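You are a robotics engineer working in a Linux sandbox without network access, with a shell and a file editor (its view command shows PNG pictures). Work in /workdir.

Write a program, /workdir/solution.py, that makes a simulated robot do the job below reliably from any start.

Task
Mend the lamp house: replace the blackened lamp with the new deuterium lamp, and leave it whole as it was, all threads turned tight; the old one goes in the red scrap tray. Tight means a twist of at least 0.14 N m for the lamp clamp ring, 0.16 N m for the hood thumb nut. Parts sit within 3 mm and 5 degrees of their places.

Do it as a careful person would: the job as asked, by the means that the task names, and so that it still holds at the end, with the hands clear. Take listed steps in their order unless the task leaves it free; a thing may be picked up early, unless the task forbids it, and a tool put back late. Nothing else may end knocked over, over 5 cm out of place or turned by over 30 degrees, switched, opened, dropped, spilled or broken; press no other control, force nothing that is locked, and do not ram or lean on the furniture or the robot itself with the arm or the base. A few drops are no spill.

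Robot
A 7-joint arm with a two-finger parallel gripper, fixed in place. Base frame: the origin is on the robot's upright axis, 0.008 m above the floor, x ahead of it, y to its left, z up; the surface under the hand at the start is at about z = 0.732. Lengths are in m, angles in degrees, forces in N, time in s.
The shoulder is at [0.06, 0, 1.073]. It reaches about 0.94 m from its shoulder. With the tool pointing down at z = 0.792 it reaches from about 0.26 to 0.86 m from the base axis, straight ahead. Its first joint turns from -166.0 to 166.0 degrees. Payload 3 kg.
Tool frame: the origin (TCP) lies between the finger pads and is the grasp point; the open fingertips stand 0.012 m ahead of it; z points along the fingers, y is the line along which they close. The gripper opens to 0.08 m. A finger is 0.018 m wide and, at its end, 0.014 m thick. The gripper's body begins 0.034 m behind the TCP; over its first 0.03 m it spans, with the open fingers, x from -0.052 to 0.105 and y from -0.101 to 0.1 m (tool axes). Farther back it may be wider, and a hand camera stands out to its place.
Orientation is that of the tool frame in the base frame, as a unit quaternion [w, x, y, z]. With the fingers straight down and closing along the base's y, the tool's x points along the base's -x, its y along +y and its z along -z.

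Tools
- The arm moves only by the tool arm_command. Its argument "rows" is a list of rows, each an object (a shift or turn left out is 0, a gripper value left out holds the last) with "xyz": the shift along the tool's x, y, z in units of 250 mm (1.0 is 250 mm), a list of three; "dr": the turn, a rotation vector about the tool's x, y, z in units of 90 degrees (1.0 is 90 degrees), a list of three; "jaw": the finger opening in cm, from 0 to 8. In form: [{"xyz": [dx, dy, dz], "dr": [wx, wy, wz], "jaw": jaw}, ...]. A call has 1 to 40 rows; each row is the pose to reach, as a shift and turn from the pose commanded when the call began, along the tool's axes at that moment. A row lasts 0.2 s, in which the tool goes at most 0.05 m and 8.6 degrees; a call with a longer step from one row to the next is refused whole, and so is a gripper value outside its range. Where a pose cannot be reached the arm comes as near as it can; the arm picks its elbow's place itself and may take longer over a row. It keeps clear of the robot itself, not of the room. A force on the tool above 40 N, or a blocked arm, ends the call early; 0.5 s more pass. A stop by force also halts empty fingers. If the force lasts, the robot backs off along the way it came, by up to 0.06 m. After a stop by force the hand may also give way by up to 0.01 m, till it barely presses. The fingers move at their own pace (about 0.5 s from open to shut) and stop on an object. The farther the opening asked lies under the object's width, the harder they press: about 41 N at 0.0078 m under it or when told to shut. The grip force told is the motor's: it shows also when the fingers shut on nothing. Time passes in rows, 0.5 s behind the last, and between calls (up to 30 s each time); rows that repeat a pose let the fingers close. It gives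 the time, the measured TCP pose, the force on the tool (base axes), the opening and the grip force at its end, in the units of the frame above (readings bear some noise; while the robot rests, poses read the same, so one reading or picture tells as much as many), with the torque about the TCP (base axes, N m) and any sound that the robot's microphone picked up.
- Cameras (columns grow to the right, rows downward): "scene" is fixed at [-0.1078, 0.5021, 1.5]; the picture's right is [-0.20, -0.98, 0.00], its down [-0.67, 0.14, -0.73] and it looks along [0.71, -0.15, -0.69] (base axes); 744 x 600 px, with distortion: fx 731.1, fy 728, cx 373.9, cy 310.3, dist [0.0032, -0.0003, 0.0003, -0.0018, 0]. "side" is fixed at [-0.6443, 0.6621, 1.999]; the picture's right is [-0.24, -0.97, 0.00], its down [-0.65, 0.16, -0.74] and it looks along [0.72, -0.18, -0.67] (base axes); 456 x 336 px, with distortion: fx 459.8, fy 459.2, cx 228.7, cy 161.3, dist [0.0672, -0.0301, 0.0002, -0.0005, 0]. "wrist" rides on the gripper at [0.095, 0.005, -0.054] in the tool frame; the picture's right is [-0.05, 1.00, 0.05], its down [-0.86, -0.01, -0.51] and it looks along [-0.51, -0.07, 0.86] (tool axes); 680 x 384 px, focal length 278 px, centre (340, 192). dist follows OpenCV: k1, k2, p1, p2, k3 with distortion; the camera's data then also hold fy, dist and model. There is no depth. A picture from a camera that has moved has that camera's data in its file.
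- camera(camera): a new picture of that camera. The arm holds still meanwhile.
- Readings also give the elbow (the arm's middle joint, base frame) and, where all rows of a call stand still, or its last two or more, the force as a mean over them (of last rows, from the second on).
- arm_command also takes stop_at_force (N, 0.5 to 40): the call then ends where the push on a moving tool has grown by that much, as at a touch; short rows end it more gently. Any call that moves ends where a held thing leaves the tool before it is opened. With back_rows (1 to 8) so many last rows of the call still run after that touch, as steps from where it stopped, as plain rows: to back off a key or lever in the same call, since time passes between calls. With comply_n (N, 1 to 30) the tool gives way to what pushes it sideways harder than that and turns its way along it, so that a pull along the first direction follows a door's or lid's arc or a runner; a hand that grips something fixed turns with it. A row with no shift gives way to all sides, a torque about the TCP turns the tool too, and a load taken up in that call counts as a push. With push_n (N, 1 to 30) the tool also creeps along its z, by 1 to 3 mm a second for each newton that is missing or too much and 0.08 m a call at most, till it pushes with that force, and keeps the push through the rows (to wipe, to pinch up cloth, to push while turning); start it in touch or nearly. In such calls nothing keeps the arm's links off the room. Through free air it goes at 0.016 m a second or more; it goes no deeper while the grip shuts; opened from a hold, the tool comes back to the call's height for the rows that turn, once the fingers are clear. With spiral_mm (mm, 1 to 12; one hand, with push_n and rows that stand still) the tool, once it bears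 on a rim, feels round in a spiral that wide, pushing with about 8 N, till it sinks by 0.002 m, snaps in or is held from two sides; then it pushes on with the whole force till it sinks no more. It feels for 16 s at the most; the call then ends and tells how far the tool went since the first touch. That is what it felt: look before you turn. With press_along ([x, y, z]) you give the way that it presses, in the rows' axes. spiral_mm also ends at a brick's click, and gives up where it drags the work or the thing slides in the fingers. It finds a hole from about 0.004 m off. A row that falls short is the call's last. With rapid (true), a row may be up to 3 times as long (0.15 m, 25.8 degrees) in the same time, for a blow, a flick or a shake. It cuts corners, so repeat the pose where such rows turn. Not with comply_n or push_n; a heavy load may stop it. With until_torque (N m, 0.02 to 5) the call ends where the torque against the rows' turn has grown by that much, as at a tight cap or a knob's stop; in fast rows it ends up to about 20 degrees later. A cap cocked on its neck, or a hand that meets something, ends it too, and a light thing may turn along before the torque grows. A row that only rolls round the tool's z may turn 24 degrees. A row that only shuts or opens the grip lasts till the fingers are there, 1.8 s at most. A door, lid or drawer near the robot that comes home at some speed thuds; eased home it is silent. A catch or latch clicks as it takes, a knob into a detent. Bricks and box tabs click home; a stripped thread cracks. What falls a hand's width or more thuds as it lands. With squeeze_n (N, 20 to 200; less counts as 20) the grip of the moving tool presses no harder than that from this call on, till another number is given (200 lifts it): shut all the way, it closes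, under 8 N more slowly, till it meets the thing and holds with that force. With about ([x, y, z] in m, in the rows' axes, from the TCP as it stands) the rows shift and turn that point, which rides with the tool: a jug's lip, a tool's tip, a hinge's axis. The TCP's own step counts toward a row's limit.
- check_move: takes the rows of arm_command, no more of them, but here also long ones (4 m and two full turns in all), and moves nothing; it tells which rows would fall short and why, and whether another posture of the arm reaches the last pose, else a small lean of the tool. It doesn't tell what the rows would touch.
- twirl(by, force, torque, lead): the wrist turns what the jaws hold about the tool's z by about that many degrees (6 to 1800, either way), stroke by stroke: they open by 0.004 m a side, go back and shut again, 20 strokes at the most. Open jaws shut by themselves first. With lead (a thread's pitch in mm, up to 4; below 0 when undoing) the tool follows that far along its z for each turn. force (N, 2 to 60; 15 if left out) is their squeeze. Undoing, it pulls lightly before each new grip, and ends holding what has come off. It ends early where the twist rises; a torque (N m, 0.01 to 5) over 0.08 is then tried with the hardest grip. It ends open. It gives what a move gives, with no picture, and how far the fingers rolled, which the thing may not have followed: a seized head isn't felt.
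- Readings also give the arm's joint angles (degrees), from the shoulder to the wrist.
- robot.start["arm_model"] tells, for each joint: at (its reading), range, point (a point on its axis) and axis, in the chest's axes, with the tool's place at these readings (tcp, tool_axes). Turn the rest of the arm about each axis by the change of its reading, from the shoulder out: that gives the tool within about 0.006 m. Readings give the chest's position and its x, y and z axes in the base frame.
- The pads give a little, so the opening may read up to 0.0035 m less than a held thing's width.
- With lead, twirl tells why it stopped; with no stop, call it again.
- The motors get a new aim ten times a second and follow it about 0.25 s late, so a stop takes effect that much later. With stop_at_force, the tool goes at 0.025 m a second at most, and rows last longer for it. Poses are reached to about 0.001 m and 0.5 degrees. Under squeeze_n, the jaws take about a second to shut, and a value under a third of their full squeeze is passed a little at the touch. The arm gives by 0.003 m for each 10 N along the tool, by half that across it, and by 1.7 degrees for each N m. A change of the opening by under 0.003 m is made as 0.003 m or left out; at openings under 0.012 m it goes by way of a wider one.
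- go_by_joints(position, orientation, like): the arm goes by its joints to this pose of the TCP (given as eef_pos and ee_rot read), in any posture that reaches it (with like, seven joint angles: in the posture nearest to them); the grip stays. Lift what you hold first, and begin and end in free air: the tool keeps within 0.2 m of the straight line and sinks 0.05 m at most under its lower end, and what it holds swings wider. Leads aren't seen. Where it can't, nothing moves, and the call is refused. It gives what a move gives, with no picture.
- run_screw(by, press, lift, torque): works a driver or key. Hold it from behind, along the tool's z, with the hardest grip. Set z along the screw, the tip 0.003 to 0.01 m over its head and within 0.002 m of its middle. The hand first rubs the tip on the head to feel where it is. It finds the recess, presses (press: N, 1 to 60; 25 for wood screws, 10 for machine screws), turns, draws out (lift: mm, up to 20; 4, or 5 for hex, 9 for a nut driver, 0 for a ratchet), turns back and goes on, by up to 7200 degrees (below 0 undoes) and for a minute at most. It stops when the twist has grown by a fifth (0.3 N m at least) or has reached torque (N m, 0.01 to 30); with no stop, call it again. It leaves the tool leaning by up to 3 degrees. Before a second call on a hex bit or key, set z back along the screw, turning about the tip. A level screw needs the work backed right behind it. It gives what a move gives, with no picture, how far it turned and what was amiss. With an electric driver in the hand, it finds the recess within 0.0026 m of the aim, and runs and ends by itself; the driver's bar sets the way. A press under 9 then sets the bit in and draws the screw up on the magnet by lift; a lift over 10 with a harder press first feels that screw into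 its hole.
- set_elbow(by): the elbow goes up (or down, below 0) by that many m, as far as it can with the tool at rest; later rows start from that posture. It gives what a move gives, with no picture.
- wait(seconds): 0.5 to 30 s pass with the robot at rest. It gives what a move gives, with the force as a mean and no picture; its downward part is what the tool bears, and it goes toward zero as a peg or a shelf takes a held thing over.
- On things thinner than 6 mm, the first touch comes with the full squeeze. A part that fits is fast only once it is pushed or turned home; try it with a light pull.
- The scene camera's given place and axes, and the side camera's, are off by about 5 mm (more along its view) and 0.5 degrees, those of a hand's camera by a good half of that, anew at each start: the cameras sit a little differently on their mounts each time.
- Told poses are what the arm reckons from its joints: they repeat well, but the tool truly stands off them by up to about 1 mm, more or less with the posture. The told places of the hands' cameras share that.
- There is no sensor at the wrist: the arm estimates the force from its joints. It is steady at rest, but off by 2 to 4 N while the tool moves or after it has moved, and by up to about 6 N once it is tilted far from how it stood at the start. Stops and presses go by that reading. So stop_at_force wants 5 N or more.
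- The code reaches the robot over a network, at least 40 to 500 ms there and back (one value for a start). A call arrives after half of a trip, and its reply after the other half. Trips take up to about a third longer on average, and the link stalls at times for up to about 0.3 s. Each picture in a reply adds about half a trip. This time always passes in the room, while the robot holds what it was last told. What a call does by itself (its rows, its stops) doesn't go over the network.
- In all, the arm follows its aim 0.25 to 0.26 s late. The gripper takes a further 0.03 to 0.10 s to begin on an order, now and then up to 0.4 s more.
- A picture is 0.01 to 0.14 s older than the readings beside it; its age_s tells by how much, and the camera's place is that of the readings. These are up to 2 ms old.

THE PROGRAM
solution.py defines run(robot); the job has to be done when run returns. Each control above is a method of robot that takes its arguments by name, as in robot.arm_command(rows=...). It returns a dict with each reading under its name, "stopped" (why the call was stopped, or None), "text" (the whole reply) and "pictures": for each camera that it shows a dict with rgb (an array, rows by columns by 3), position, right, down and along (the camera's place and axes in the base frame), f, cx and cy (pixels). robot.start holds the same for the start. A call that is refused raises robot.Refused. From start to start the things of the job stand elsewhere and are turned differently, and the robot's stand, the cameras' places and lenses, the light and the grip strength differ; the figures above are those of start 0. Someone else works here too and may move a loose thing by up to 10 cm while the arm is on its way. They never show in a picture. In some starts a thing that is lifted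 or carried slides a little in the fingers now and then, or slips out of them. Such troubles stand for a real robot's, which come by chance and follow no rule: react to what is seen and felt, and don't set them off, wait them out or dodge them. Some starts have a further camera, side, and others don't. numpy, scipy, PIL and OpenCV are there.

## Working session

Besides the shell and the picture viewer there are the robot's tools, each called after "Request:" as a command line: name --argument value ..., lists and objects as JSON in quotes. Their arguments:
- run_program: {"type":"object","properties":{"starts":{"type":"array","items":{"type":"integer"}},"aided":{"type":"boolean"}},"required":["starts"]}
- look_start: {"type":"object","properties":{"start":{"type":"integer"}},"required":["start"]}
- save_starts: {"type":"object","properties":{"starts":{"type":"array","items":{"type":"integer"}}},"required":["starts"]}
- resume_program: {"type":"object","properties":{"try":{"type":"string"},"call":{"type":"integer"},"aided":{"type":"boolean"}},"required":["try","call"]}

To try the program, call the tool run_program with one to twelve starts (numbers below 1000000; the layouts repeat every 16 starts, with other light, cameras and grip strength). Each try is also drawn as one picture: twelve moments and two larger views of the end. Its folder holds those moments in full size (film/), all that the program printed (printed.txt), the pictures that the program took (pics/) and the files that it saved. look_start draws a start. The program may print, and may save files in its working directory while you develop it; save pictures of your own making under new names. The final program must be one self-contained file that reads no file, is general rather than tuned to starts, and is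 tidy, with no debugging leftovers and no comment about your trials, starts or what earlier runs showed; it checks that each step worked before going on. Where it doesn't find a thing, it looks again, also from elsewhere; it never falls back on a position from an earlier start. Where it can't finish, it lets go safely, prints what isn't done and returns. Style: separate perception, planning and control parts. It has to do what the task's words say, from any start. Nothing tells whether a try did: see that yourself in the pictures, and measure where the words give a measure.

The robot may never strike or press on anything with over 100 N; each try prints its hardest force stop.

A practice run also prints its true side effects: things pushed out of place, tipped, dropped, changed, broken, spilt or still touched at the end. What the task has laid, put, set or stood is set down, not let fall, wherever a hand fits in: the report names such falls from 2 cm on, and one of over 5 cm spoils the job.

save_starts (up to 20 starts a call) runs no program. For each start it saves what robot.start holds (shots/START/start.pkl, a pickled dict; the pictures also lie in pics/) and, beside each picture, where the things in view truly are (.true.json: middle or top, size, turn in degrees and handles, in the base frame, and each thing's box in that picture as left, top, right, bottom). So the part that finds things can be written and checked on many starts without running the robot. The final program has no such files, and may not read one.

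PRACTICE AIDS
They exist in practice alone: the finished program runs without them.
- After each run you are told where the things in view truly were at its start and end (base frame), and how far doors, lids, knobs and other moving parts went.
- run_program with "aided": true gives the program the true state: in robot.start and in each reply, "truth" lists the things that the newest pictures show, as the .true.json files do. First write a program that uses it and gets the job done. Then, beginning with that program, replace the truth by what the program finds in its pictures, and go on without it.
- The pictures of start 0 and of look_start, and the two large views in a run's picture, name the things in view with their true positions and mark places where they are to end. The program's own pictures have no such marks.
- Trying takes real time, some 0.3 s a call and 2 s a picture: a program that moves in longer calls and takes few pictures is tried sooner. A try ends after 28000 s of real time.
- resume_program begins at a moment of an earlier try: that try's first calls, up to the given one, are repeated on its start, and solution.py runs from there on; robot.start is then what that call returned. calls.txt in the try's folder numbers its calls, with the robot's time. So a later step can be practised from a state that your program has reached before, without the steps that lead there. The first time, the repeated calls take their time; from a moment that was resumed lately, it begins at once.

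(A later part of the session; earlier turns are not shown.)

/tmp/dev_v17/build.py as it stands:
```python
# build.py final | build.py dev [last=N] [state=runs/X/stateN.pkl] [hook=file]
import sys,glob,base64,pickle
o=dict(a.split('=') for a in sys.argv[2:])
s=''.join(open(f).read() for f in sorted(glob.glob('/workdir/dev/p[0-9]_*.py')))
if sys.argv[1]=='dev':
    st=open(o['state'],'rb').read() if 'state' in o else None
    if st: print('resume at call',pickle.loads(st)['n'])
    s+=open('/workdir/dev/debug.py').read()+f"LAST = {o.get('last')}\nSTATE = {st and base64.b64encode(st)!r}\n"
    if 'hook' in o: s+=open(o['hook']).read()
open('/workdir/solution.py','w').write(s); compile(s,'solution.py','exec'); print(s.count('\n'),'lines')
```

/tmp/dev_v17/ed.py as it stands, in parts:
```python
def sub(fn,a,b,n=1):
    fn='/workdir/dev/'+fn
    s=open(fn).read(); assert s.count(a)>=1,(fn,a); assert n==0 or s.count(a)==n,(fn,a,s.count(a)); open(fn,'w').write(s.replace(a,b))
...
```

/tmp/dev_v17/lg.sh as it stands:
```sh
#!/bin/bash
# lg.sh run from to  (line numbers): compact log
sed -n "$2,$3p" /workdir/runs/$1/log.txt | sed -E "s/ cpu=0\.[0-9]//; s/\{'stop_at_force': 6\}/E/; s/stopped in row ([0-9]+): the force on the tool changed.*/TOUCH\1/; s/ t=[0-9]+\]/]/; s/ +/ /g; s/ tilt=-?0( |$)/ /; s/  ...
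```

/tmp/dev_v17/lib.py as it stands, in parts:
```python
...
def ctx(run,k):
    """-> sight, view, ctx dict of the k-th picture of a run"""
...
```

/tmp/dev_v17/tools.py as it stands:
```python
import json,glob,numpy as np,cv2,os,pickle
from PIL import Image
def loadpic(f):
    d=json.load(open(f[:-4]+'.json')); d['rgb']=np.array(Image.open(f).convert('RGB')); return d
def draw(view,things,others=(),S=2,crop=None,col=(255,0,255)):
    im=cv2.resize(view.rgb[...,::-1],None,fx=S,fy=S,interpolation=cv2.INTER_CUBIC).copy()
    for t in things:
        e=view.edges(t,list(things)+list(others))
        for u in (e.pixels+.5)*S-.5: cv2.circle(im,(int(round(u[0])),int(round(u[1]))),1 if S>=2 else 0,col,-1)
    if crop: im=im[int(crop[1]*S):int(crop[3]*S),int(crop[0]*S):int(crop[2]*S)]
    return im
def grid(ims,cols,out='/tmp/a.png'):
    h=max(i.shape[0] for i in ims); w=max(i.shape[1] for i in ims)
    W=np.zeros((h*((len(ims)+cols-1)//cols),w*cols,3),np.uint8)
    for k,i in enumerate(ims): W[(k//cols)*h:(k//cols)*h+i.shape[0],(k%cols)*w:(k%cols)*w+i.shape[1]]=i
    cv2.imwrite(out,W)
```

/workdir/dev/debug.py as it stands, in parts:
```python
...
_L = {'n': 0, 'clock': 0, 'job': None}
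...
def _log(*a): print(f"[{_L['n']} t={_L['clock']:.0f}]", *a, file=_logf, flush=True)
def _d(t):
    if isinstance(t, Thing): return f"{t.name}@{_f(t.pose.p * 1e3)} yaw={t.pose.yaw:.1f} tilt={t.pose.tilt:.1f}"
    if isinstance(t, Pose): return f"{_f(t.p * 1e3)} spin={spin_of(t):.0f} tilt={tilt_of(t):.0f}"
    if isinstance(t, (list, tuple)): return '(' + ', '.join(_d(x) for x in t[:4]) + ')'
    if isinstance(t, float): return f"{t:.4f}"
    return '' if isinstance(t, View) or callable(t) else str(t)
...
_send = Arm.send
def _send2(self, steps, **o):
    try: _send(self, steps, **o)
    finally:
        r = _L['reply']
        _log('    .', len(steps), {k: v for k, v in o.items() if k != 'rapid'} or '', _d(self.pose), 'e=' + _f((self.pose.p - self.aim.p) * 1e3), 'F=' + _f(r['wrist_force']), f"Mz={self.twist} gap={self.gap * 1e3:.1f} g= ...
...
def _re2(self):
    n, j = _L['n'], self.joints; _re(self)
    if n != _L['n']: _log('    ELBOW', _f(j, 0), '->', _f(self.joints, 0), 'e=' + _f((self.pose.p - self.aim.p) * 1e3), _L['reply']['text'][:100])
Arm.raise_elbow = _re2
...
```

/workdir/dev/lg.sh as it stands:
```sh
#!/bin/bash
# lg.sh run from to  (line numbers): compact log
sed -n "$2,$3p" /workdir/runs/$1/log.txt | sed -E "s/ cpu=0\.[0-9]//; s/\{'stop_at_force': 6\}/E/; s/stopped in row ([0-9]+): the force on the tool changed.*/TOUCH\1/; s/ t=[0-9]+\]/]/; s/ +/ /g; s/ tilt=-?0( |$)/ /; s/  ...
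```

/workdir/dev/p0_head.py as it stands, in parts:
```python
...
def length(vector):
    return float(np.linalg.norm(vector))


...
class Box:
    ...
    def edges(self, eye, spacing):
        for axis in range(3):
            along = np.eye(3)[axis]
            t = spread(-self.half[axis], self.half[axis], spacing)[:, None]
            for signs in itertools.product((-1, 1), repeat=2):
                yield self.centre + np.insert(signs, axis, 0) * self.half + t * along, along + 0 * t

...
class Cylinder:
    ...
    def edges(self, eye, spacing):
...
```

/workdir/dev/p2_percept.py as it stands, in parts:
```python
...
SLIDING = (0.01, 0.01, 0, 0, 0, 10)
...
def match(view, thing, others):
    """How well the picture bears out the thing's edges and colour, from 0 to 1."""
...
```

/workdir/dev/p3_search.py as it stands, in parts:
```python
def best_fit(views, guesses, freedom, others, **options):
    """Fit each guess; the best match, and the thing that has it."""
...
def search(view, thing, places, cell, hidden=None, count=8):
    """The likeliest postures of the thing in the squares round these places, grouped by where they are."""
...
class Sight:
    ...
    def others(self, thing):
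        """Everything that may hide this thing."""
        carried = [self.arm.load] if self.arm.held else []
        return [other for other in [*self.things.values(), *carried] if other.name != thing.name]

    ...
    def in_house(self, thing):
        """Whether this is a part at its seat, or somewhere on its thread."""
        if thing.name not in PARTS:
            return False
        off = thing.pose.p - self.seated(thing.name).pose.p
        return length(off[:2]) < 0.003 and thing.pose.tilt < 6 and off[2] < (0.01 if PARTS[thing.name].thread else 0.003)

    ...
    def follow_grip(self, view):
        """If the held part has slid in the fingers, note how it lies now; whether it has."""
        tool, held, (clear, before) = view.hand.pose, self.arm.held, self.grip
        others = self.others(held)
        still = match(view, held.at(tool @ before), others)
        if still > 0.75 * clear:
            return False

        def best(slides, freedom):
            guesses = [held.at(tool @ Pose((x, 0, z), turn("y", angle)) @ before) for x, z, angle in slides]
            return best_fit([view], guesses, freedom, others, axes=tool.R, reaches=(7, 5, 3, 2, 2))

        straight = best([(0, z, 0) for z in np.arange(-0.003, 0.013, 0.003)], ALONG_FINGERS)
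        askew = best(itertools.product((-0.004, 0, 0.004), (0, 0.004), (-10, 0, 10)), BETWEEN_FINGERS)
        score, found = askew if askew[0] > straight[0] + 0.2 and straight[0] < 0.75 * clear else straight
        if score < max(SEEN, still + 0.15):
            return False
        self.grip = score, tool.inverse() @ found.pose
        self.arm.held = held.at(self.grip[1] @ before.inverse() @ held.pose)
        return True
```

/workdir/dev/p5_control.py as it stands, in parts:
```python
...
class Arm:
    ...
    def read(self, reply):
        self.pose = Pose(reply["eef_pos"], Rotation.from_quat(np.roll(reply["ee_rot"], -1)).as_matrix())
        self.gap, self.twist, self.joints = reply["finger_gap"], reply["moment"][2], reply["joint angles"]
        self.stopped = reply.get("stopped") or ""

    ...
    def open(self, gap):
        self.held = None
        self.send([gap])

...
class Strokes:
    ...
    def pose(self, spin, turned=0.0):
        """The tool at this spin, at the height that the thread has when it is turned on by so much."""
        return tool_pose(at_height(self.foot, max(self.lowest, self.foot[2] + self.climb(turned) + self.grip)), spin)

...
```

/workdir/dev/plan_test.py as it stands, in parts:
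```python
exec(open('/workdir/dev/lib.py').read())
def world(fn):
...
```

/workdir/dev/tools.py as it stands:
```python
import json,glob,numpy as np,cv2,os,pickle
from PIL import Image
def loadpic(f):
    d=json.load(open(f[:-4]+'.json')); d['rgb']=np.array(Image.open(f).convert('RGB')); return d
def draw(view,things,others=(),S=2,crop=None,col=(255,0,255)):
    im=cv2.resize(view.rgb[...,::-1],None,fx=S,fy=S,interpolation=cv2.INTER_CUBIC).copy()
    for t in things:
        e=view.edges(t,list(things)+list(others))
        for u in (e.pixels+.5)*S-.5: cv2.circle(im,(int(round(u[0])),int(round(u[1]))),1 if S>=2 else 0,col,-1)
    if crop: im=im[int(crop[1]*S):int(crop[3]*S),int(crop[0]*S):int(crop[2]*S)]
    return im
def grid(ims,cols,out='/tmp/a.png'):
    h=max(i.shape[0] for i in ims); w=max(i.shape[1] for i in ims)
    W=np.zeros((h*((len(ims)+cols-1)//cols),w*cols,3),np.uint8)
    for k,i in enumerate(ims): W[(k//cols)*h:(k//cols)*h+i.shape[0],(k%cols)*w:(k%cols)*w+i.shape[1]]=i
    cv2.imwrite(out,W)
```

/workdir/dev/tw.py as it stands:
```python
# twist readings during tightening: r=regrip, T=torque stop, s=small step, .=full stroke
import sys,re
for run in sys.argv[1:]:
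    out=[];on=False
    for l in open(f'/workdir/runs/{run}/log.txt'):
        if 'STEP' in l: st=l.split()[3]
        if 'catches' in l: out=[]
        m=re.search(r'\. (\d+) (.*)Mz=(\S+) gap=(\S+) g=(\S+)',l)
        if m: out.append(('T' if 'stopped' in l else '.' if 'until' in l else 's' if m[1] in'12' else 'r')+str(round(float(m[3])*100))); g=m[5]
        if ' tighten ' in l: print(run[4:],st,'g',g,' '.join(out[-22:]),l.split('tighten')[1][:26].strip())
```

```bash
cd /workdir && python3 - <<'EOF'
exec(open('/workdir/dev/ed.py').read())
sub('debug.py',"""    try: _send(self, steps, **o)
    finally:""","""    a0 = self.aim
    try: _send(self, steps, **o)
    except Mishap as m:
        if not isinstance(m, Slip): _log('   TEXT', _L['reply']['text'].replace('\\n', ' | '), 'FROM', _d(a0), 'STEPS', *map(_d, steps))
        raise
    finally:""")
sub('debug.py',", _L['reply']['text'][:100])",")")
sub('p3_search.py',"np.arange(-0.003, 0.013, 0.003)","np.arange(-0.003, 0.022, 0.003)")
EOF
python3 dev/build.py dev state=runs/019_start7/state7.pkl last=8;  n=$(grep -n "STEP 10" runs/019_start8/log.txt | head -1 | cut -d: -f1); dev/lg.sh 019_start8 $n $((n+75)) 150 | grep -v "^\[[0-9]*\] \. [0-9]* \[" ; python3 dev/tw.py 019_start{0,1,2,3,5,8,9,10,14,15,18}
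```

```text
resume at call 291
2017 lines
[389] STEP 10 fit the hood
[389] grasp hood@[110.2 481.7 742.4] yaw=-20.9 tilt=0.0 [429.4 580.6 767.6] spin=-110 tilt=180 -> [110.2 481.7 842.8] spin=75 
[391] ELBOW [43 12 40 140 -15 31 -64] -> [43 12 40 140 -15 31 -64] e=[0.1 -0.1 -0.8] clock: 662.6
eef_pos: [0.1102, 0.4816, 0.8771]
ee_rot: [-0.002, 0.983, -0.181, 0.001]
wrist_force: [
[392] PIC 46 wrist
[392] fit track 0.94 hood d=[-0.4 0.1 0.0] [-0.0 -0.0 0.1]
[392] grasp hood@[109.8 481.8 742.4] yaw=-20.7 tilt=0.0 [429.4 580.6 767.6] spin=-110 tilt=180 -> [109.8 481.8 842.8] spin=75 
[392] approach hood -> [109.8 481.8 842.8] spin=75 
[395] . 9 E [109.5 481.8 842.6] spin=75 e=[-0.2 0.0 -0.2] F=[-0.1 -0.7 0.1] Mz=0.03 gap=31.5 
[396] . 2 {'squeeze_n': 42} [109.4 481.8 842.6] spin=75 e=[-0.3 0.0 -0.2] F=[0.0 -1.4 0.6] Mz=-0.06 gap=17.9 g=43.2 
[396] take_hold hood [429.4 580.6 767.6] spin=-110 tilt=180 -> hood@[109.8 481.8 742.4] yaw=-20.7 tilt=0.0
[397] PIC 47 wrist
[397] fit learn_grip 0.93 hood d=[0.1 -0.0 -1.3] [-0.0 0.0 0.1]
[398] . 6 {'stop_at_force': 14} [109.4 481.7 862.3] spin=75 e=[-0.3 -0.1 -0.5] F=[0.0 -0.2 -4.3] Mz=-0.12 gap=17.9 g=42.7 
[399] PIC 48 wrist
[399] pick hood [429.4 580.6 767.6] spin=-110 tilt=180 -> None
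[401] PIC 49 wrist
[401] fit follow_house 0.96 base d=[1.8 0.1 0.0] [0.0 0.0 -1.4]
[401] fit follow_house 0.96 base d=[1.8 2.8 0.0] [0.0 0.0 -1.4]
[401] approach base -> [431.1 581.0 867.8] spin=68 
[403] . 35 E [430.2 581.8 877.0] spin=69 e=[-0.9 0.8 -0.0] F=[-0.6 -2.1 -2.0] Mz=0.06 gap=17.9 g=43.7 TOUCH35
[404] . 2 E [430.2 581.4 876.2] spin=69 e=[-0.9 0.4 2.4] F=[-3.6 -4.0 3.2] Mz=0.31 gap=17.9 g=43.0 
[405] . 13 E [430.4 581.3 875.8] spin=69 e=[-0.7 0.3 0.0] F=[-0.1 -1.9 -3.0] Mz=-0.02 gap=17.9 g=43.4 TOUCH5
[405] land [431.1 581.0 867.8] spin=68 -> 0.0080
[408] . 3 E [431.9 581.0 877.8] spin=69 e=[-0.7 0.0 -0.0] F=[0.1 0.2 -3.8] Mz=0.24 gap=17.9 g=42.7 TOUCH3
[409] . 2 E [431.7 581.1 877.5] spin=69 e=[-0.9 0.1 -0.0] F=[-2.4 0.3 -2.9] Mz=0.29 gap=17.9 g=43.2 TOUCH2
[409] land [432.6 581.0 867.8] spin=68 -> 0.0097
[412] . 3 E [431.2 582.2 877.4] spin=68 e=[-0.6 -0.1 -0.0] F=[-1.2 0.5 -1.2] Mz=0.09 gap=17.9 g=42.6 TOUCH3
[413] . 2 E [430.8 581.9 877.0] spin=68 e=[-1.0 -0.4 -0.0] F=[-1.4 0.5 -1.5] Mz=0.04 gap=17.9 g=43.3 TOUCH2
[413] land [431.8 582.3 867.8] spin=68 -> 0.0092
[416] . 3 E [430.3 582.5 877.1] spin=68 e=[-0.0 0.2 -0.0] F=[0.5 -1.6 -3.3] Mz=0.18 gap=17.9 g=43.2 TOUCH3
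[417] . 2 E [429.7 582.2 876.3] spin=68 e=[-0.6 -0.1 -0.0] F=[0.1 -2.4 -2.5] Mz=0.13 gap=17.9 g=42.3 TOUCH2
[418] . 1 E [429.7 582.1 875.9] spin=69 e=[-0.6 -0.2 2.1] F=[-0.2 -3.7 1.1] Mz=0.19 gap=17.9 g=43.0 
[419] . 13 E [430.0 581.7 875.8] spin=69 e=[-0.3 -0.6 0.0] F=[0.2 -3.6 -0.6] Mz=0.03 gap=17.9 g=43.0 TOUCH3
[419] land [430.3 582.3 867.8] spin=68 -> 0.0080
[422] . 3 E [429.4 581.3 875.4] spin=68 e=[-0.2 0.3 1.6] F=[-0.2 -2.4 1.3] Mz=0.1 gap=17.9 g=43.4 
[423] . 13 E [429.0 580.9 874.5] spin=68 e=[-0.6 -0.1 0.0] F=[-0.8 -1.2 -3.8] Mz=0.08 gap=17.9 g=43.6 TOUCH4
[424] . 13 E [429.0 581.1 868.5] spin=69 e=[-0.6 0.1 -0.0] F=[0.5 -0.1 -1.5] Mz=0.58 gap=17.9 g=43.5 TOUCH7
[424] land [429.6 581.0 867.8] spin=68 -> 0.0007
[426] . 9 {'stop_at_force': 14} [429.7 581.4 903.8] spin=68 e=[0.1 0.3 0.3] F=[-0.2 -0.6 -2.1] Mz=-0.01 gap=30.9 
[427] set_in hood -> None
[429] PIC 50 wrist
[429] fit follow_house 0.88 hood d=[-2.4 0.2 0.0] [0.0 0.0 0.7]
[429] fit follow_house 0.89 hood d=[-0.5 0.2 0.0] [0.0 0.0 0.7]
[429] fit on_seat 0.89 hood d=[-0.0 0.0 -0.2] [0.0 0.0 0.0]
[429] STEP 11 fit the right nut
[429] leeway right nut@[-0.0 -0.0 15.2] yaw=10.0 tilt=180.0 -> (0.8691, (-90, 194))
[429] grasp right nut@[470.5 361.7 742.4] yaw=-78.5 tilt=0.0 [460.6 538.2 859.4] spin=-107 tilt=180 -> [470.5 361.7 757.6] spin=70 
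[431] PIC 51 wrist
[431] fit track 0.93 right nut d=[-0.4 -0.7 0.0] [0.0 -0.0 -0.0]
[431] leeway right nut@[-0.0 0.0 15.2] yaw=10.0 tilt=180.0 -> (0.8691, (-90, 194))
[431] grasp right nut@[470.0 361.0 742.4] yaw=-78.5 tilt=0.0 [460.6 538.2 859.4] spin=-107 tilt=180 -> [470.0 361.0 757.6] spin=70 
[431] approach right nut -> [470.0 361.0 757.6] spin=70 cpu=1.4
[434] . 9 E [469.5 361.0 757.9] spin=70 e=[-0.6 -0.0 0.3] F=[0.3 0.4 -1.1] Mz=0.18 gap=38.1 
[435] . 2 {'squeeze_n': 42} [469.6 360.9 758.3] spin=70 e=[-0.5 -0.1 0.7] F=[-0.2 0.4 -1.4] Mz=0.12 gap=23.6 g=42.9 
start0 8 g 32.9 r8 .-10 r13 .-14 r5 .6 r-10 .16 r4 .-1 r5 .-13 r8 .3 r0 .-5 r0 T-1 s58 s56 r32 s49 -> 0.7724 cpu=0.3
start0 11 g 40.9 r16 .6 r15 .2 r14 .12 r-1 .7 r2 .-8 r15 .-10 r3 .10 r6 .-1 r1 T-15 s45 s42 s48 -> 0.8395 cpu=0.2
start0 12 g 41.4 r13 .7 r-1 .-4 r6 .0 r2 .2 r7 .2 r12 .5 r-1 .-1 r0 .0 r7 T-13 s36 s39 s43 -> 0.8395 cpu=0.2
start1 8 g 30.5 .-9 r4 .-6 r-1 .-6 r4 .-4 r6 .4 r-6 .-3 r-1 .-19 r-6 .-13 r-3 T-19 r-13 s-4 s42 s61 s50 -> 0.7806 cpu=0.3
start1 11 g 38.8 s5 s-6 s-11 s-6 s-4 s-2 s-8 s-1 s-11 .-14 r-1 .-6 r-11 .0 r-23 T3 s8 s11 s15 s30 s24 s25 -> 0.8506 cpu=0.2
start1 12 g 37.6 s-7 s0 s-6 s3 s4 s-5 s-2 s-6 s-8 s-5 s-3 .4 r-4 .21 r-5 .-9 r-1 T-2 s25 s34 s38 s42 -> 0.8504 cpu=0.2
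start2 8 g 32.7 .7 r1 .-31 r-18 .-18 r-3 .2 r-25 .-13 r-14 .-15 r-20 .-16 r-4 .-26 r-7 .4 r-25 T6 s54 s61 s32 -> 0.7748 cpu=0.3
start2 11 g 42.5 s-10 s-18 s-19 s-16 s-20 s-13 s-11 s0 s8 s13 .3 r-8 .-24 r-10 .-11 r-22 T-27 s0 s11 s24 s24 s45 -> 0.8423 cpu=0.3
start2 12 g 41.6 r-11 .-14 r-7 .-12 r-16 .-10 r-4 .-18 r-5 .-18 r-11 .-12 r0 .-7 r-5 T-37 s11 s11 s33 s44 s24 -> 0.8429 cpu=0.2
start3 8 g 28.6 .8 r14 .-9 r12 .-2 r8 .-2 r17 .15 r16 .4 r-3 .-1 r3 .8 r14 .20 r13 T-6 s34 s37 s45 -> 0.7700 cpu=0.3
start3 11 g 37.2 r7 .-8 r15 .7 r8 .10 r5 .4 r10 .12 r11 .10 r11 T-22 s35 s53 s49 s44 -> 0.8369 cpu=0.2
start3 12 g 36.8 r11 .14 r3 .12 r2 .10 r14 .3 r2 .-7 r1 .6 r4 T-2 s44 s48 s59 -> 0.8369 cpu=0.2
start5 8 g 32.3 .-18 r-16 .-6 r-11 .-9 r-8 .-6 r-8 .-3 r-13 .-16 r-22 .-8 r-7 .-9 r-19 T-28 s16 s3 s1 s51 s60 -> 0.7887 cpu=0.2
start5 11 g 35.8 .-18 r-1 .-2 r-15 .3 r-4 .-4 r-13 .-10 r-16 T-10 s10 s2 s22 s-3 s3 s2 s-13 s0 s25 r-5 s30 -> 0.8566 cpu=0.2
start5 12 g 36.0 r-8 .-12 r-12 .-11 r-1 .2 r-8 .-4 r-9 .-5 r-2 T-20 s21 s41 s35 -> 0.8566 cpu=0.1
start8 8 g 24.7 T-10 r19 s20 s19 s25 s10 s8 s18 s16 s23 s21 s7 s4 s21 r6 s16 s22 T18 s45 s17 s43 s36 -> 0.7850 cpu=0.3
start8 11 g 42.7 s4 s-2 s-7 s-7 s8 s19 s25 s18 s14 s16 s4 s12 .0 r20 .16 r3 .15 r2 T6 s49 s42 s46 -> 0.8540 cpu=0.2
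start8 12 g 42.4 s7 s9 s7 s15 .-15 r-4 T25 s34 s19 s15 s9 s4 s4 s13 s8 s13 s16 s9 s15 s28 s5 s23 -> 0.8567 cpu=0.3
start8 12 g 42.6 s-12 s-12 s-3 s4 s0 s3 s15 s4 s-2 s-3 s5 s2 .1 r2 .15 r1 .17 r7 T-12 s56 s32 s35 -> 0.8540 cpu=0.3
start9 8 g 35.6 .-4 r1 .-1 r0 .-3 r1 .13 r-2 .-9 r-11 .-7 r1 .9 r-12 .-3 r0 .19 r-6 T-12 s27 s49 s58 -> 0.7924 cpu=0.2
start9 11 g 40.2 r10 .-6 r-2 .-10 r4 .1 r4 .-13 r-7 .-1 r-5 .-3 r-3 .-9 r3 T-31 s25 s38 s39 -> 0.8605 cpu=0.2
start9 12 g 41.3 .-18 r-5 .-10 r2 .-6 r-6 .-3 r2 .0 r12 T1 s29 s34 s14 s12 s2 s6 s-15 s-4 s-19 s4 s28 -> 0.8605 cpu=0.2
start10 8 g 32.4 r23 .26 r4 .13 r14 .18 r22 .22 r14 .17 r16 .16 r27 .17 r19 .25 r26 T22 r20 s75 s75 s64 -> 0.7759 cpu=0.3
start10 11 g 38.3 r17 .16 r21 .24 r28 .10 r23 .10 r21 .20 r17 .19 r13 T9 s25 s43 s42 s47 s46 s66 s59 -> 0.8420 cpu=0.2
start10 12 g 38.6 r25 .14 r22 .26 r14 .11 r24 .17 r24 .11 r31 .18 r21 T9 s79 s77 s65 -> 0.8420 cpu=0.2
start14 8 g 23.9 r-15 .1 r-10 .-14 r-1 .-8 r5 .-11 r-2 .-6 r-3 .-5 r-4 T-4 s22 s15 s37 r3 s19 s20 s9 s30 -> 0.7705 cpu=0.2
start14 11 g 42.7 r-3 .13 r20 .-7 r-1 .-11 r8 .12 r-8 .-10 r15 T12 s43 s33 s20 s-2 s20 s2 s8 s1 s27 -> 0.8363 cpu=0.2
start14 12 g 42.8 r-1 .-3 r-5 .-5 r6 .-8 r1 .6 r15 .15 r7 T-23 s28 s52 s65 s63 -> 0.8363 cpu=0.1
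start15 8 g 34.7 r17 .20 r20 .14 r15 .9 r4 .-6 r9 .15 r1 .2 r3 T-3 s31 s19 r13 s44 s34 s27 s77 s81 -> 0.7780 cpu=0.3
start15 11 g 40.8 r9 .10 r-3 .-4 r17 .13 r18 .3 r11 .-2 r1 .5 r7 T-15 s29 s40 s50 s49 -> 0.8432 cpu=0.2
start15 12 g 41.1 r14 .18 r1 .8 r17 .23 r15 .16 r14 .5 r3 .19 r18 T0 s53 s35 s54 s48 -> 0.8432 cpu=0.2
start18 8 g 32.8 r-4 .-15 r-14 .-9 r-12 .-9 r-9 .-20 r-17 .-24 r-25 .-27 r-9 .-32 r-15 .-11 r-14 T-5 s49 r-17 s32 s30 -> 0.7750 cpu=0.2
start18 11 g 36.8 s-25 s-18 s-9 s-24 s-15 s-14 s-16 s-22 s-21 s-2 s-16 s-26 s-13 s-8 .-19 r-13 .-11 r-4 T-44 s25 s25 s39 -> 0.8432 cpu=0.2
start18 12 g 35.9 r-21 .-28 r-17 .-12 r-21 .-16 r-16 .-2 r-11 .-17 r-9 .-16 r-13 .-16 r-17 T-26 s19 s30 s38 -> 0.8431 cpu=0.2
```

Request:
resume_program --try "019_start7" --call 291 --aided true

```text
start 7: the program ran to its end; ended at 648 s after 6 calls; force stops 0; side effects: none; picture: runs/020_start7/film.png
truly, at the start (base frame, m): new deuterium lamp middle [0.456, 0.808, 0.775], turned 72.0 degrees; lamp hood middle [0.495, 0.569, 0.82], turned -39.0 degrees; hood thumb nut middle [0.455, 0.601, 0.858], turned -39.0 degrees; hood thumb nut middle [0.534, 0.537, 0.858], turned -39.0 degrees; red scrap tray top [0.748, 0.395, 0.748], turned -31.0 degrees; lamp house base middle [0.497, 0.567, 0.8], turned -39.0 degrees; lamp holder middle [0.348, 0.718, 0.756], turned -77.0 degrees
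truly, at the end (base frame, m): new deuterium lamp middle [0.456, 0.808, 0.775], turned 72.0 degrees; heat shield middle [0.454, 0.35, 0.778], turned -49.0 degrees; lamp hood middle [0.215, 0.57, 0.796], turned -15.0 degrees; lamp clamp ring middle [0.294, 0.369, 0.753], turned -76.0 degrees; hood thumb nut middle [0.374, 0.449, 0.752], turned -3.0 degrees; hood thumb nut middle [0.575, 0.369, 0.752], turned -18.0 degrees; blackened lamp middle [0.748, 0.395, 0.779], turned -61.0 degrees; red scrap tray top [0.749, 0.396, 0.748], turned -31.0 degrees; lamp house base middle [0.497, 0.566, 0.8], turned -39.0 degrees
7@291/635s Trouble: the arm fell short of its pose.
Trouble: the arm fell short of its pose.
Trouble: the arm fell short of its pose.
Trouble: the arm fell short of its pose.
Trouble: the arm fell short of its pose.
Not done: fit the new lamp
```

```bash
cd /workdir && grep -m1 TEXT runs/020_start7/log.txt | cut -c1-2200; n=$(grep -n "STEP 12" runs/019_start8/log.txt | head -1 | cut -d: -f1); dev/lg.sh 019_start8 $((n+22)) $((n+85)) 130 | grep -v "leeway\|PIC\|eef_pos\|ee_rot\|wrist_f"
```

```text
[292 t=637]    TEXT clock: 637.4 | eef_pos: [0.7312, 0.4283, 0.8755] | ee_rot: [-0.029, -0.038, 0.999, -0.003] | wrist_force: [0.0, 0.3, -0.1] | moment: [0.08, -0.01, 0.12] | finger_gap: 0.0795 | grip_force: 0.0 | joint angles: [35.1, 73.7, -10.1, 28.2, 11.1, 81.6, 25.8] | elbow: [0.3352, 0.1761, 1.084] | out of reach, approached as far as the arm can: row 2 (row 2: the arm is stretched; short by 0.019 m and 10.0 degrees) | joints allow a turn about the tool's z of: [90.0, -240.0] | chest position: [0.0002, 0.0002, 1.0728] | chest axes: [[1.0, 0.0, 0.0], [0.0, 1.0, 0.0], [0.0, 0.0, 1.0]] FROM [747.3 395.2 842.7] spin=-46 tilt=0 STEPS [738.3 418.6 876.0] spin=-34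 tilt=2 [725.9 447.6 876.0] spin=-19 tilt=5 [712.3 476.2 876.0] spin=-4 tilt=7 [697.4 504.4 876.0] spin=11 tilt=10 [681.4 532.3 876.0] spin=26 tilt=13 [664.2 559.6 876.0] spin=41 tilt=15 [645.8 586.3 890.8] spin=56 tilt=18 [626.1 612.5 914.8] spin=71 tilt=21 [605.4 638.1 931.0] spin=86 tilt=23 [583.5 662.9 918.9] spin=101 tilt=26 [560.5 687.0 907.9] spin=116 tilt=28 [536.4 710.3 887.3] spin=131 tilt=31 [511.2 732.8 876.0] spin=146 tilt=34 [485.0 754.3 876.0] spin=161 tilt=36 [457.9 775.0 876.0] spin=176 tilt=39 [446.7 783.0 851.0] spin=182 tilt=40 [446.7 783.0 851.0] spin=182 tilt=40
[508] fit follow_house 0.89 hood d=[-0.6 1.1 0.0] [0.0 0.0 -0.2]
[508] fit follow_house 0.89 hood d=[-0.6 1.1 0.0] [0.0 0.0 -0.2]
[508] approach base -> [397.4 623.6 874.9] spin=192 cpu=1.8
[509] . 2 [396.8 623.1 909.6] spin=192 e=[-0.6 -0.5 -0.3] F=[0.5 -1.3 -2.0] Mz=0.21 gap=23.8 g=42.8 
[510] . 10 E [397.1 623.3 880.4] spin=192 e=[-0.3 -0.3 -0.5] F=[1.6 0.2 -0.1] Mz=0.18 gap=23.8 g=42.9 
[511] . 13 E [396.8 623.0 874.8] spin=192 e=[-0.6 -0.6 -0.0] F=[1.8 0.0 0.0] Mz=0.0 gap=23.1 g=43.0 TOUCH6
[511] land [397.4 623.6 874.9] spin=192 -> -0.0001
[512] . 24 [396.9 623.0 874.0] spin=-90 e=[-0.5 -0.6 0.7] F=[0.1 -1.4 1.8] Mz=-0.04 gap=23.1 g=42.7 
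[513] . 2 [396.9 623.0 874.1] spin=-90 e=[-0.5 -0.6 -3.9] F=[1.8 2.3 -7.7] Mz=-0.05 gap=23.1 g=43.3 
[513] catches -> True
[514] . 17 [396.7 623.3 873.7] spin=195 e=[-0.5 0.0 0.4] F=[-1.8 1.4 0.3] Mz=-0.09 gap=23.5 g=43.1 
[515] . 36 {'until_torque': 0.3} [396.6 622.8 873.0] spin=-1 e=[0.0 0.0 0.0] F=[-1.3 0.6 -1.2] Mz=0.17 gap=23.1 g=43.1 stopped in 
[516] . 1 [396.6 622.8 873.0] spin=-4 e=[-0.4 -0.5 0.2] F=[-2.9 -1.4 -1.2] Mz=0.1 gap=23.1 g=42.5 
[517] . 1 [396.6 622.9 873.0] spin=-7 e=[-0.4 -0.4 0.2] F=[-2.0 -2.5 -1.0] Mz=0.0 gap=23.1 g=43.1 
[518] . 1 [396.6 622.9 873.0] spin=-10 e=[-0.4 -0.4 0.3] F=[-1.5 -4.1 -0.6] Mz=0.04 gap=23.1 g=43.3 
[519] . 1 [396.6 622.9 873.0] spin=-13 e=[-0.4 -0.4 0.3] F=[-1.5 -5.0 -1.6] Mz=0.11 gap=23.1 g=43.3 
[520] . 1 [396.6 622.9 873.0] spin=-16 e=[-0.4 -0.4 0.3] F=[-1.6 -4.0 -1.2] Mz=0.08 gap=23.1 g=42.9 
[521] . 1 [396.6 622.9 873.0] spin=-19 e=[-0.4 -0.4 0.3] F=[-1.7 -3.7 -0.2] Mz=0.1 gap=23.1 g=42.5 
[522] . 1 [396.6 622.9 873.0] spin=-22 e=[-0.4 -0.4 0.3] F=[-0.9 -4.4 -0.7] Mz=-0.12 gap=23.1 g=42.6 
[523] . 1 [396.6 622.9 873.0] spin=-25 e=[-0.4 -0.4 0.3] F=[0.4 -4.1 -0.7] Mz=-0.03 gap=23.1 g=42.9 
[524] . 1 [396.6 622.9 873.0] spin=-28 e=[-0.4 -0.4 0.3] F=[0.2 -0.8 -1.7] Mz=0.09 gap=23.1 g=42.9 
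[525] . 1 [396.5 622.9 873.0] spin=-31 e=[-0.5 -0.4 0.3] F=[0.2 0.1 -0.2] Mz=0.16 gap=23.1 g=43.2 
[526] . 1 [396.5 622.9 873.0] spin=-34 e=[-0.5 -0.4 0.3] F=[0.9 0.3 -0.2] Mz=0.29 gap=23.1 g=43.1 
[527] . 1 [396.5 622.9 872.9] spin=-37 e=[-0.5 -0.4 0.2] F=[1.1 0.1 -0.4] Mz=0.05 gap=23.1 g=41.9 
[528] . 1 [396.5 622.9 872.9] spin=-40 e=[-0.5 -0.4 0.2] F=[1.1 -0.6 0.0] Mz=-0.02 gap=23.1 g=43.3 
[529] . 1 [396.5 623.0 872.9] spin=-43 e=[-0.5 -0.3 0.2] F=[1.1 -0.1 -0.5] Mz=0.03 gap=23.1 g=42.8 
[530] . 1 [396.5 623.0 872.9] spin=-46 e=[-0.5 -0.3 0.3] F=[1.4 -0.1 -2.0] Mz=0.0 gap=23.1 g=43.1 
[531] . 1 [396.5 623.0 872.9] spin=-49 e=[-0.5 -0.3 0.3] F=[1.0 -0.6 -2.0] Mz=-0.06 gap=23.1 g=43.2 
[532] . 1 [396.5 623.0 872.9] spin=-52 e=[-0.5 -0.3 0.3] F=[0.6 0.1 -1.7] Mz=-0.02 gap=23.1 g=42.8 
[533] . 1 [396.5 623.0 872.9] spin=-55 e=[-0.5 -0.3 0.3] F=[-0.3 0.8 -1.1] Mz=0.12 gap=23.1 g=42.9 
[534] . 1 [396.5 623.0 872.9] spin=-58 e=[-0.5 -0.3 0.3] F=[0.0 1.3 1.1] Mz=0.1 gap=23.1 g=42.7 
[535] . 1 [396.5 623.0 872.9] spin=-61 e=[-0.5 -0.3 0.3] F=[-0.5 1.5 -1.3] Mz=0.11 gap=23.1 g=43.9 
[536] . 1 [396.5 623.0 872.9] spin=-64 e=[-0.5 -0.3 0.3] F=[-0.5 1.1 -0.8] Mz=0.19 gap=23.1 g=42.9 
[537] . 1 [396.5 623.1 872.9] spin=-67 e=[-0.5 -0.2 0.3] F=[0.2 1.6 -1.6] Mz=0.07 gap=23.1 g=42.7 
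[538] . 1 [396.5 623.1 872.9] spin=-70 e=[-0.5 -0.2 0.3] F=[1.0 1.0 -0.9] Mz=-0.14 gap=23.1 g=42.5 
[539] . 1 [396.5 623.1 872.9] spin=-73 e=[-0.5 -0.2 0.3] F=[2.4 0.0 -0.8] Mz=0.07 gap=23.1 g=43.0 
[540] . 1 [396.5 623.1 872.9] spin=-76 e=[-0.5 -0.2 0.3] F=[1.9 -1.6 -1.3] Mz=0.05 gap=23.1 g=43.3 
[541] . 1 [396.5 623.1 872.9] spin=-79 e=[-0.5 -0.2 0.3] F=[1.9 -0.5 -2.1] Mz=0.1 gap=23.1 g=43.1 
[542] . 1 [396.5 623.1 872.8] spin=-82 e=[-0.5 -0.2 0.3] F=[1.2 -0.3 -2.5] Mz=0.16 gap=23.1 g=43.0 
[543] . 1 [396.5 623.2 872.8] spin=-85 e=[-0.5 -0.1 0.3] F=[2.1 0.1 -1.7] Mz=0.01 gap=23.1 g=42.8 
[544] . 1 [396.6 623.2 872.8] spin=-88 e=[-0.4 -0.1 0.3] F=[1.3 -0.7 -2.3] Mz=0.1 gap=23.1 g=43.0 
[545] . 17 [396.9 624.0 872.8] spin=194 e=[-0.1 0.7 0.3] F=[1.3 0.2 -2.3] Mz=0.24 gap=23.5 g=42.9 
[546] . 1 [396.9 624.0 872.8] spin=191 e=[-0.0 0.7 0.3] F=[1.8 0.4 -1.5] Mz=0.14 gap=23.5 g=43.2 
[547] . 1 [396.9 624.0 872.8] spin=188 e=[-0.0 0.7 0.3] F=[1.4 -0.4 -0.4] Mz=0.03 gap=23.5 g=43.4 
[548] . 1 [397.0 623.9 872.8] spin=185 e=[0.1 0.6 0.3] F=[1.5 -1.2 0.5] Mz=-0.02 gap=23.5 g=43.4 
[549] . 1 [397.0 623.9 872.7] spin=182 e=[0.1 0.6 0.2] F=[0.3 -0.9 -0.1] Mz=0.07 gap=23.5 g=42.5 
[550] . 1 [397.0 623.9 872.7] spin=179 e=[0.1 0.6 0.2] F=[1.5 -0.7 0.9] Mz=-0.02 gap=23.5 g=43.2 
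[551] . 1 [397.1 623.9 872.7] spin=176 e=[0.2 0.6 0.2] F=[0.8 -1.4 0.4] Mz=-0.04 gap=23.5 g=43.0 
[552] . 34 {'until_torque': 0.3} [397.3 622.7 872.5] spin=86 e=[0.0 0.0 0.0] F=[2.2 -0.4 -1.9] Mz=-0.13 gap=23.5 g=43.1 stopped in
[553] . 1 [397.3 622.7 872.5] spin=83 e=[0.4 -0.6 0.3] F=[3.4 -1.3 -0.4] Mz=-0.06 gap=23.5 g=43.5 
[554] . 1 [397.2 622.7 872.5] spin=80 e=[0.3 -0.6 0.3] F=[1.2 -4.1 -0.9] Mz=0.07 gap=23.5 g=43.3 
[555] . 1 [397.2 622.7 872.5] spin=77 e=[0.3 -0.6 0.3] F=[0.9 -4.0 -1.6] Mz=0.0 gap=23.5 g=42.8 
[556] . 1 [397.2 622.7 872.5] spin=74 e=[0.3 -0.6 0.3] F=[1.1 -4.1 -0.9] Mz=0.03 gap=23.5 g=43.1 
[557] . 1 [397.2 622.6 872.5] spin=71 e=[0.3 -0.7 0.3] F=[2.0 -2.8 -0.2] Mz=0.03 gap=23.5 g=43.5 
[558] . 1 [397.1 622.6 872.5] spin=68 e=[0.2 -0.7 0.3] F=[2.4 -3.6 0.3] Mz=0.0 gap=23.5 g=42.9 
[559] . 1 [397.1 622.6 872.4] spin=65 e=[0.2 -0.7 0.2] F=[1.9 -4.7 0.5] Mz=0.03 gap=23.5 g=42.9 
[560] . 1 [397.1 622.6 872.4] spin=62 e=[0.2 -0.7 0.2] F=[2.8 -5.0 1.0] Mz=0.05 gap=23.5 g=42.8 
[561] . 1 [397.0 622.6 872.4] spin=59 e=[0.1 -0.7 0.2] F=[3.6 -4.1 -0.8] Mz=0.08 gap=23.5 g=42.9 
[562] . 1 [397.0 622.6 872.4] spin=56 e=[0.1 -0.7 0.3] F=[3.1 -3.4 -0.4] Mz=0.05 gap=23.5 g=42.8 
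[563] . 1 [397.0 622.6 872.4] spin=53 e=[0.1 -0.7 0.3] F=[2.2 -3.4 -1.3] Mz=0.07 gap=23.5 g=43.5 
[564] . 1 [397.0 622.6 872.4] spin=50 e=[0.1 -0.7 0.3] F=[-0.9 -3.5 -0.7] Mz=0.09 gap=23.5 g=43.6 
```

```bash
cd /workdir && cat > dev/fh.py <<'EOF'
exec(open('/workdir/dev/lib.py').read())
import re
for run in sys.argv[1:]:
    L=open(f'/workdir/runs/{run}/log.txt').read().split('\n'); ks=[]
    for i,l in enumerate(L):
        m=re.search(r'PIC (\d+)',l)
        if m: k=int(m[1])
        if 'fit follow_house' in l and k not in ks: ks.append(k)
    o=[]
    for k in ks:
        S,v,c=ctx(run,k); hood=S.things.get('hood'); body=hood if hood and S.in_house(hood) else S.things['base']
        oth=S.others(body); e=v.edges(body,oth); m0=match(v,body,oth); s,t=best_fit([v],[body],SLIDING,oth)
        d=np.abs(t.cloud-body.cloud).max()
        if d>.0013 or e.share<.2: o.append(f"{k}:{body.name[0]}/{c['held'][0][-4:] if c['held'] else '-'} sh{e.share:.2f} {m0:.2f}>{s:.2f} d{length(t.pose.p-body.pose.p)*1e3:.1f} y{t.pose.yaw-body.pose.yaw:.1f}")
    print(run,' | '.join(o))
EOF
python3 dev/fh.py 019_start{0,1,2,3,5,8,9,10,14,15,18}
```

```text
019_start0 14:h/- sh0.95 0.82>0.91 d0.8 y-0.9 | 18:b/- sh0.50 0.77>0.88 d1.0 y-0.3 | 49:b/hood sh0.22 0.90>0.91 d1.1 y0.7 | 60:h/- sh0.71 0.89>0.94 d0.9 y0.4
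019_start1 49:b/hood sh0.16 0.88>0.93 d1.3 y-0.2 | 55:h/- sh0.90 0.86>0.88 d1.4 y0.6
019_start2 59:b/hood sh0.18 0.95>0.96 d0.6 y-0.5 | 68:h/ nut sh0.96 0.87>0.92 d1.3 y0.1 | 74:h/- sh0.85 0.93>0.93 d1.0 y0.4
019_start3 50:b/hood sh0.21 0.83>0.85 d1.5 y0.2
019_start5 
019_start8 10:h/- sh0.86 0.87>0.90 d1.2 y0.5 | 49:b/hood sh0.15 0.91>0.96 d1.9 y-1.4 | 50:h/- sh0.95 0.59>0.88 d2.4 y0.7 | 59:h/ nut sh0.79 0.83>0.89 d1.3 y-0.2
019_start9 50:b/hood sh0.18 0.98>0.99 d0.4 y-0.1
019_start10 62:b/hood sh0.13 0.83>0.93 d2.6 y1.3 | 63:h/- sh0.95 0.64>0.88 d2.2 y-0.8 | 73:h/- sh0.82 0.70>0.91 d1.4 y1.0
019_start14 34:b/lamp sh0.85 0.87>0.91 d1.1 y0.2 | 53:b/hood sh0.23 0.96>0.95 d1.2 y0.6 | 69:h/ nut sh0.88 0.86>0.92 d1.3 y-0.2
019_start15 49:b/hood sh0.18 0.94>0.96 d0.5 y-0.2
019_start18 60:b/hood sh0.19 0.95>0.95 d0.4 y0.2
```

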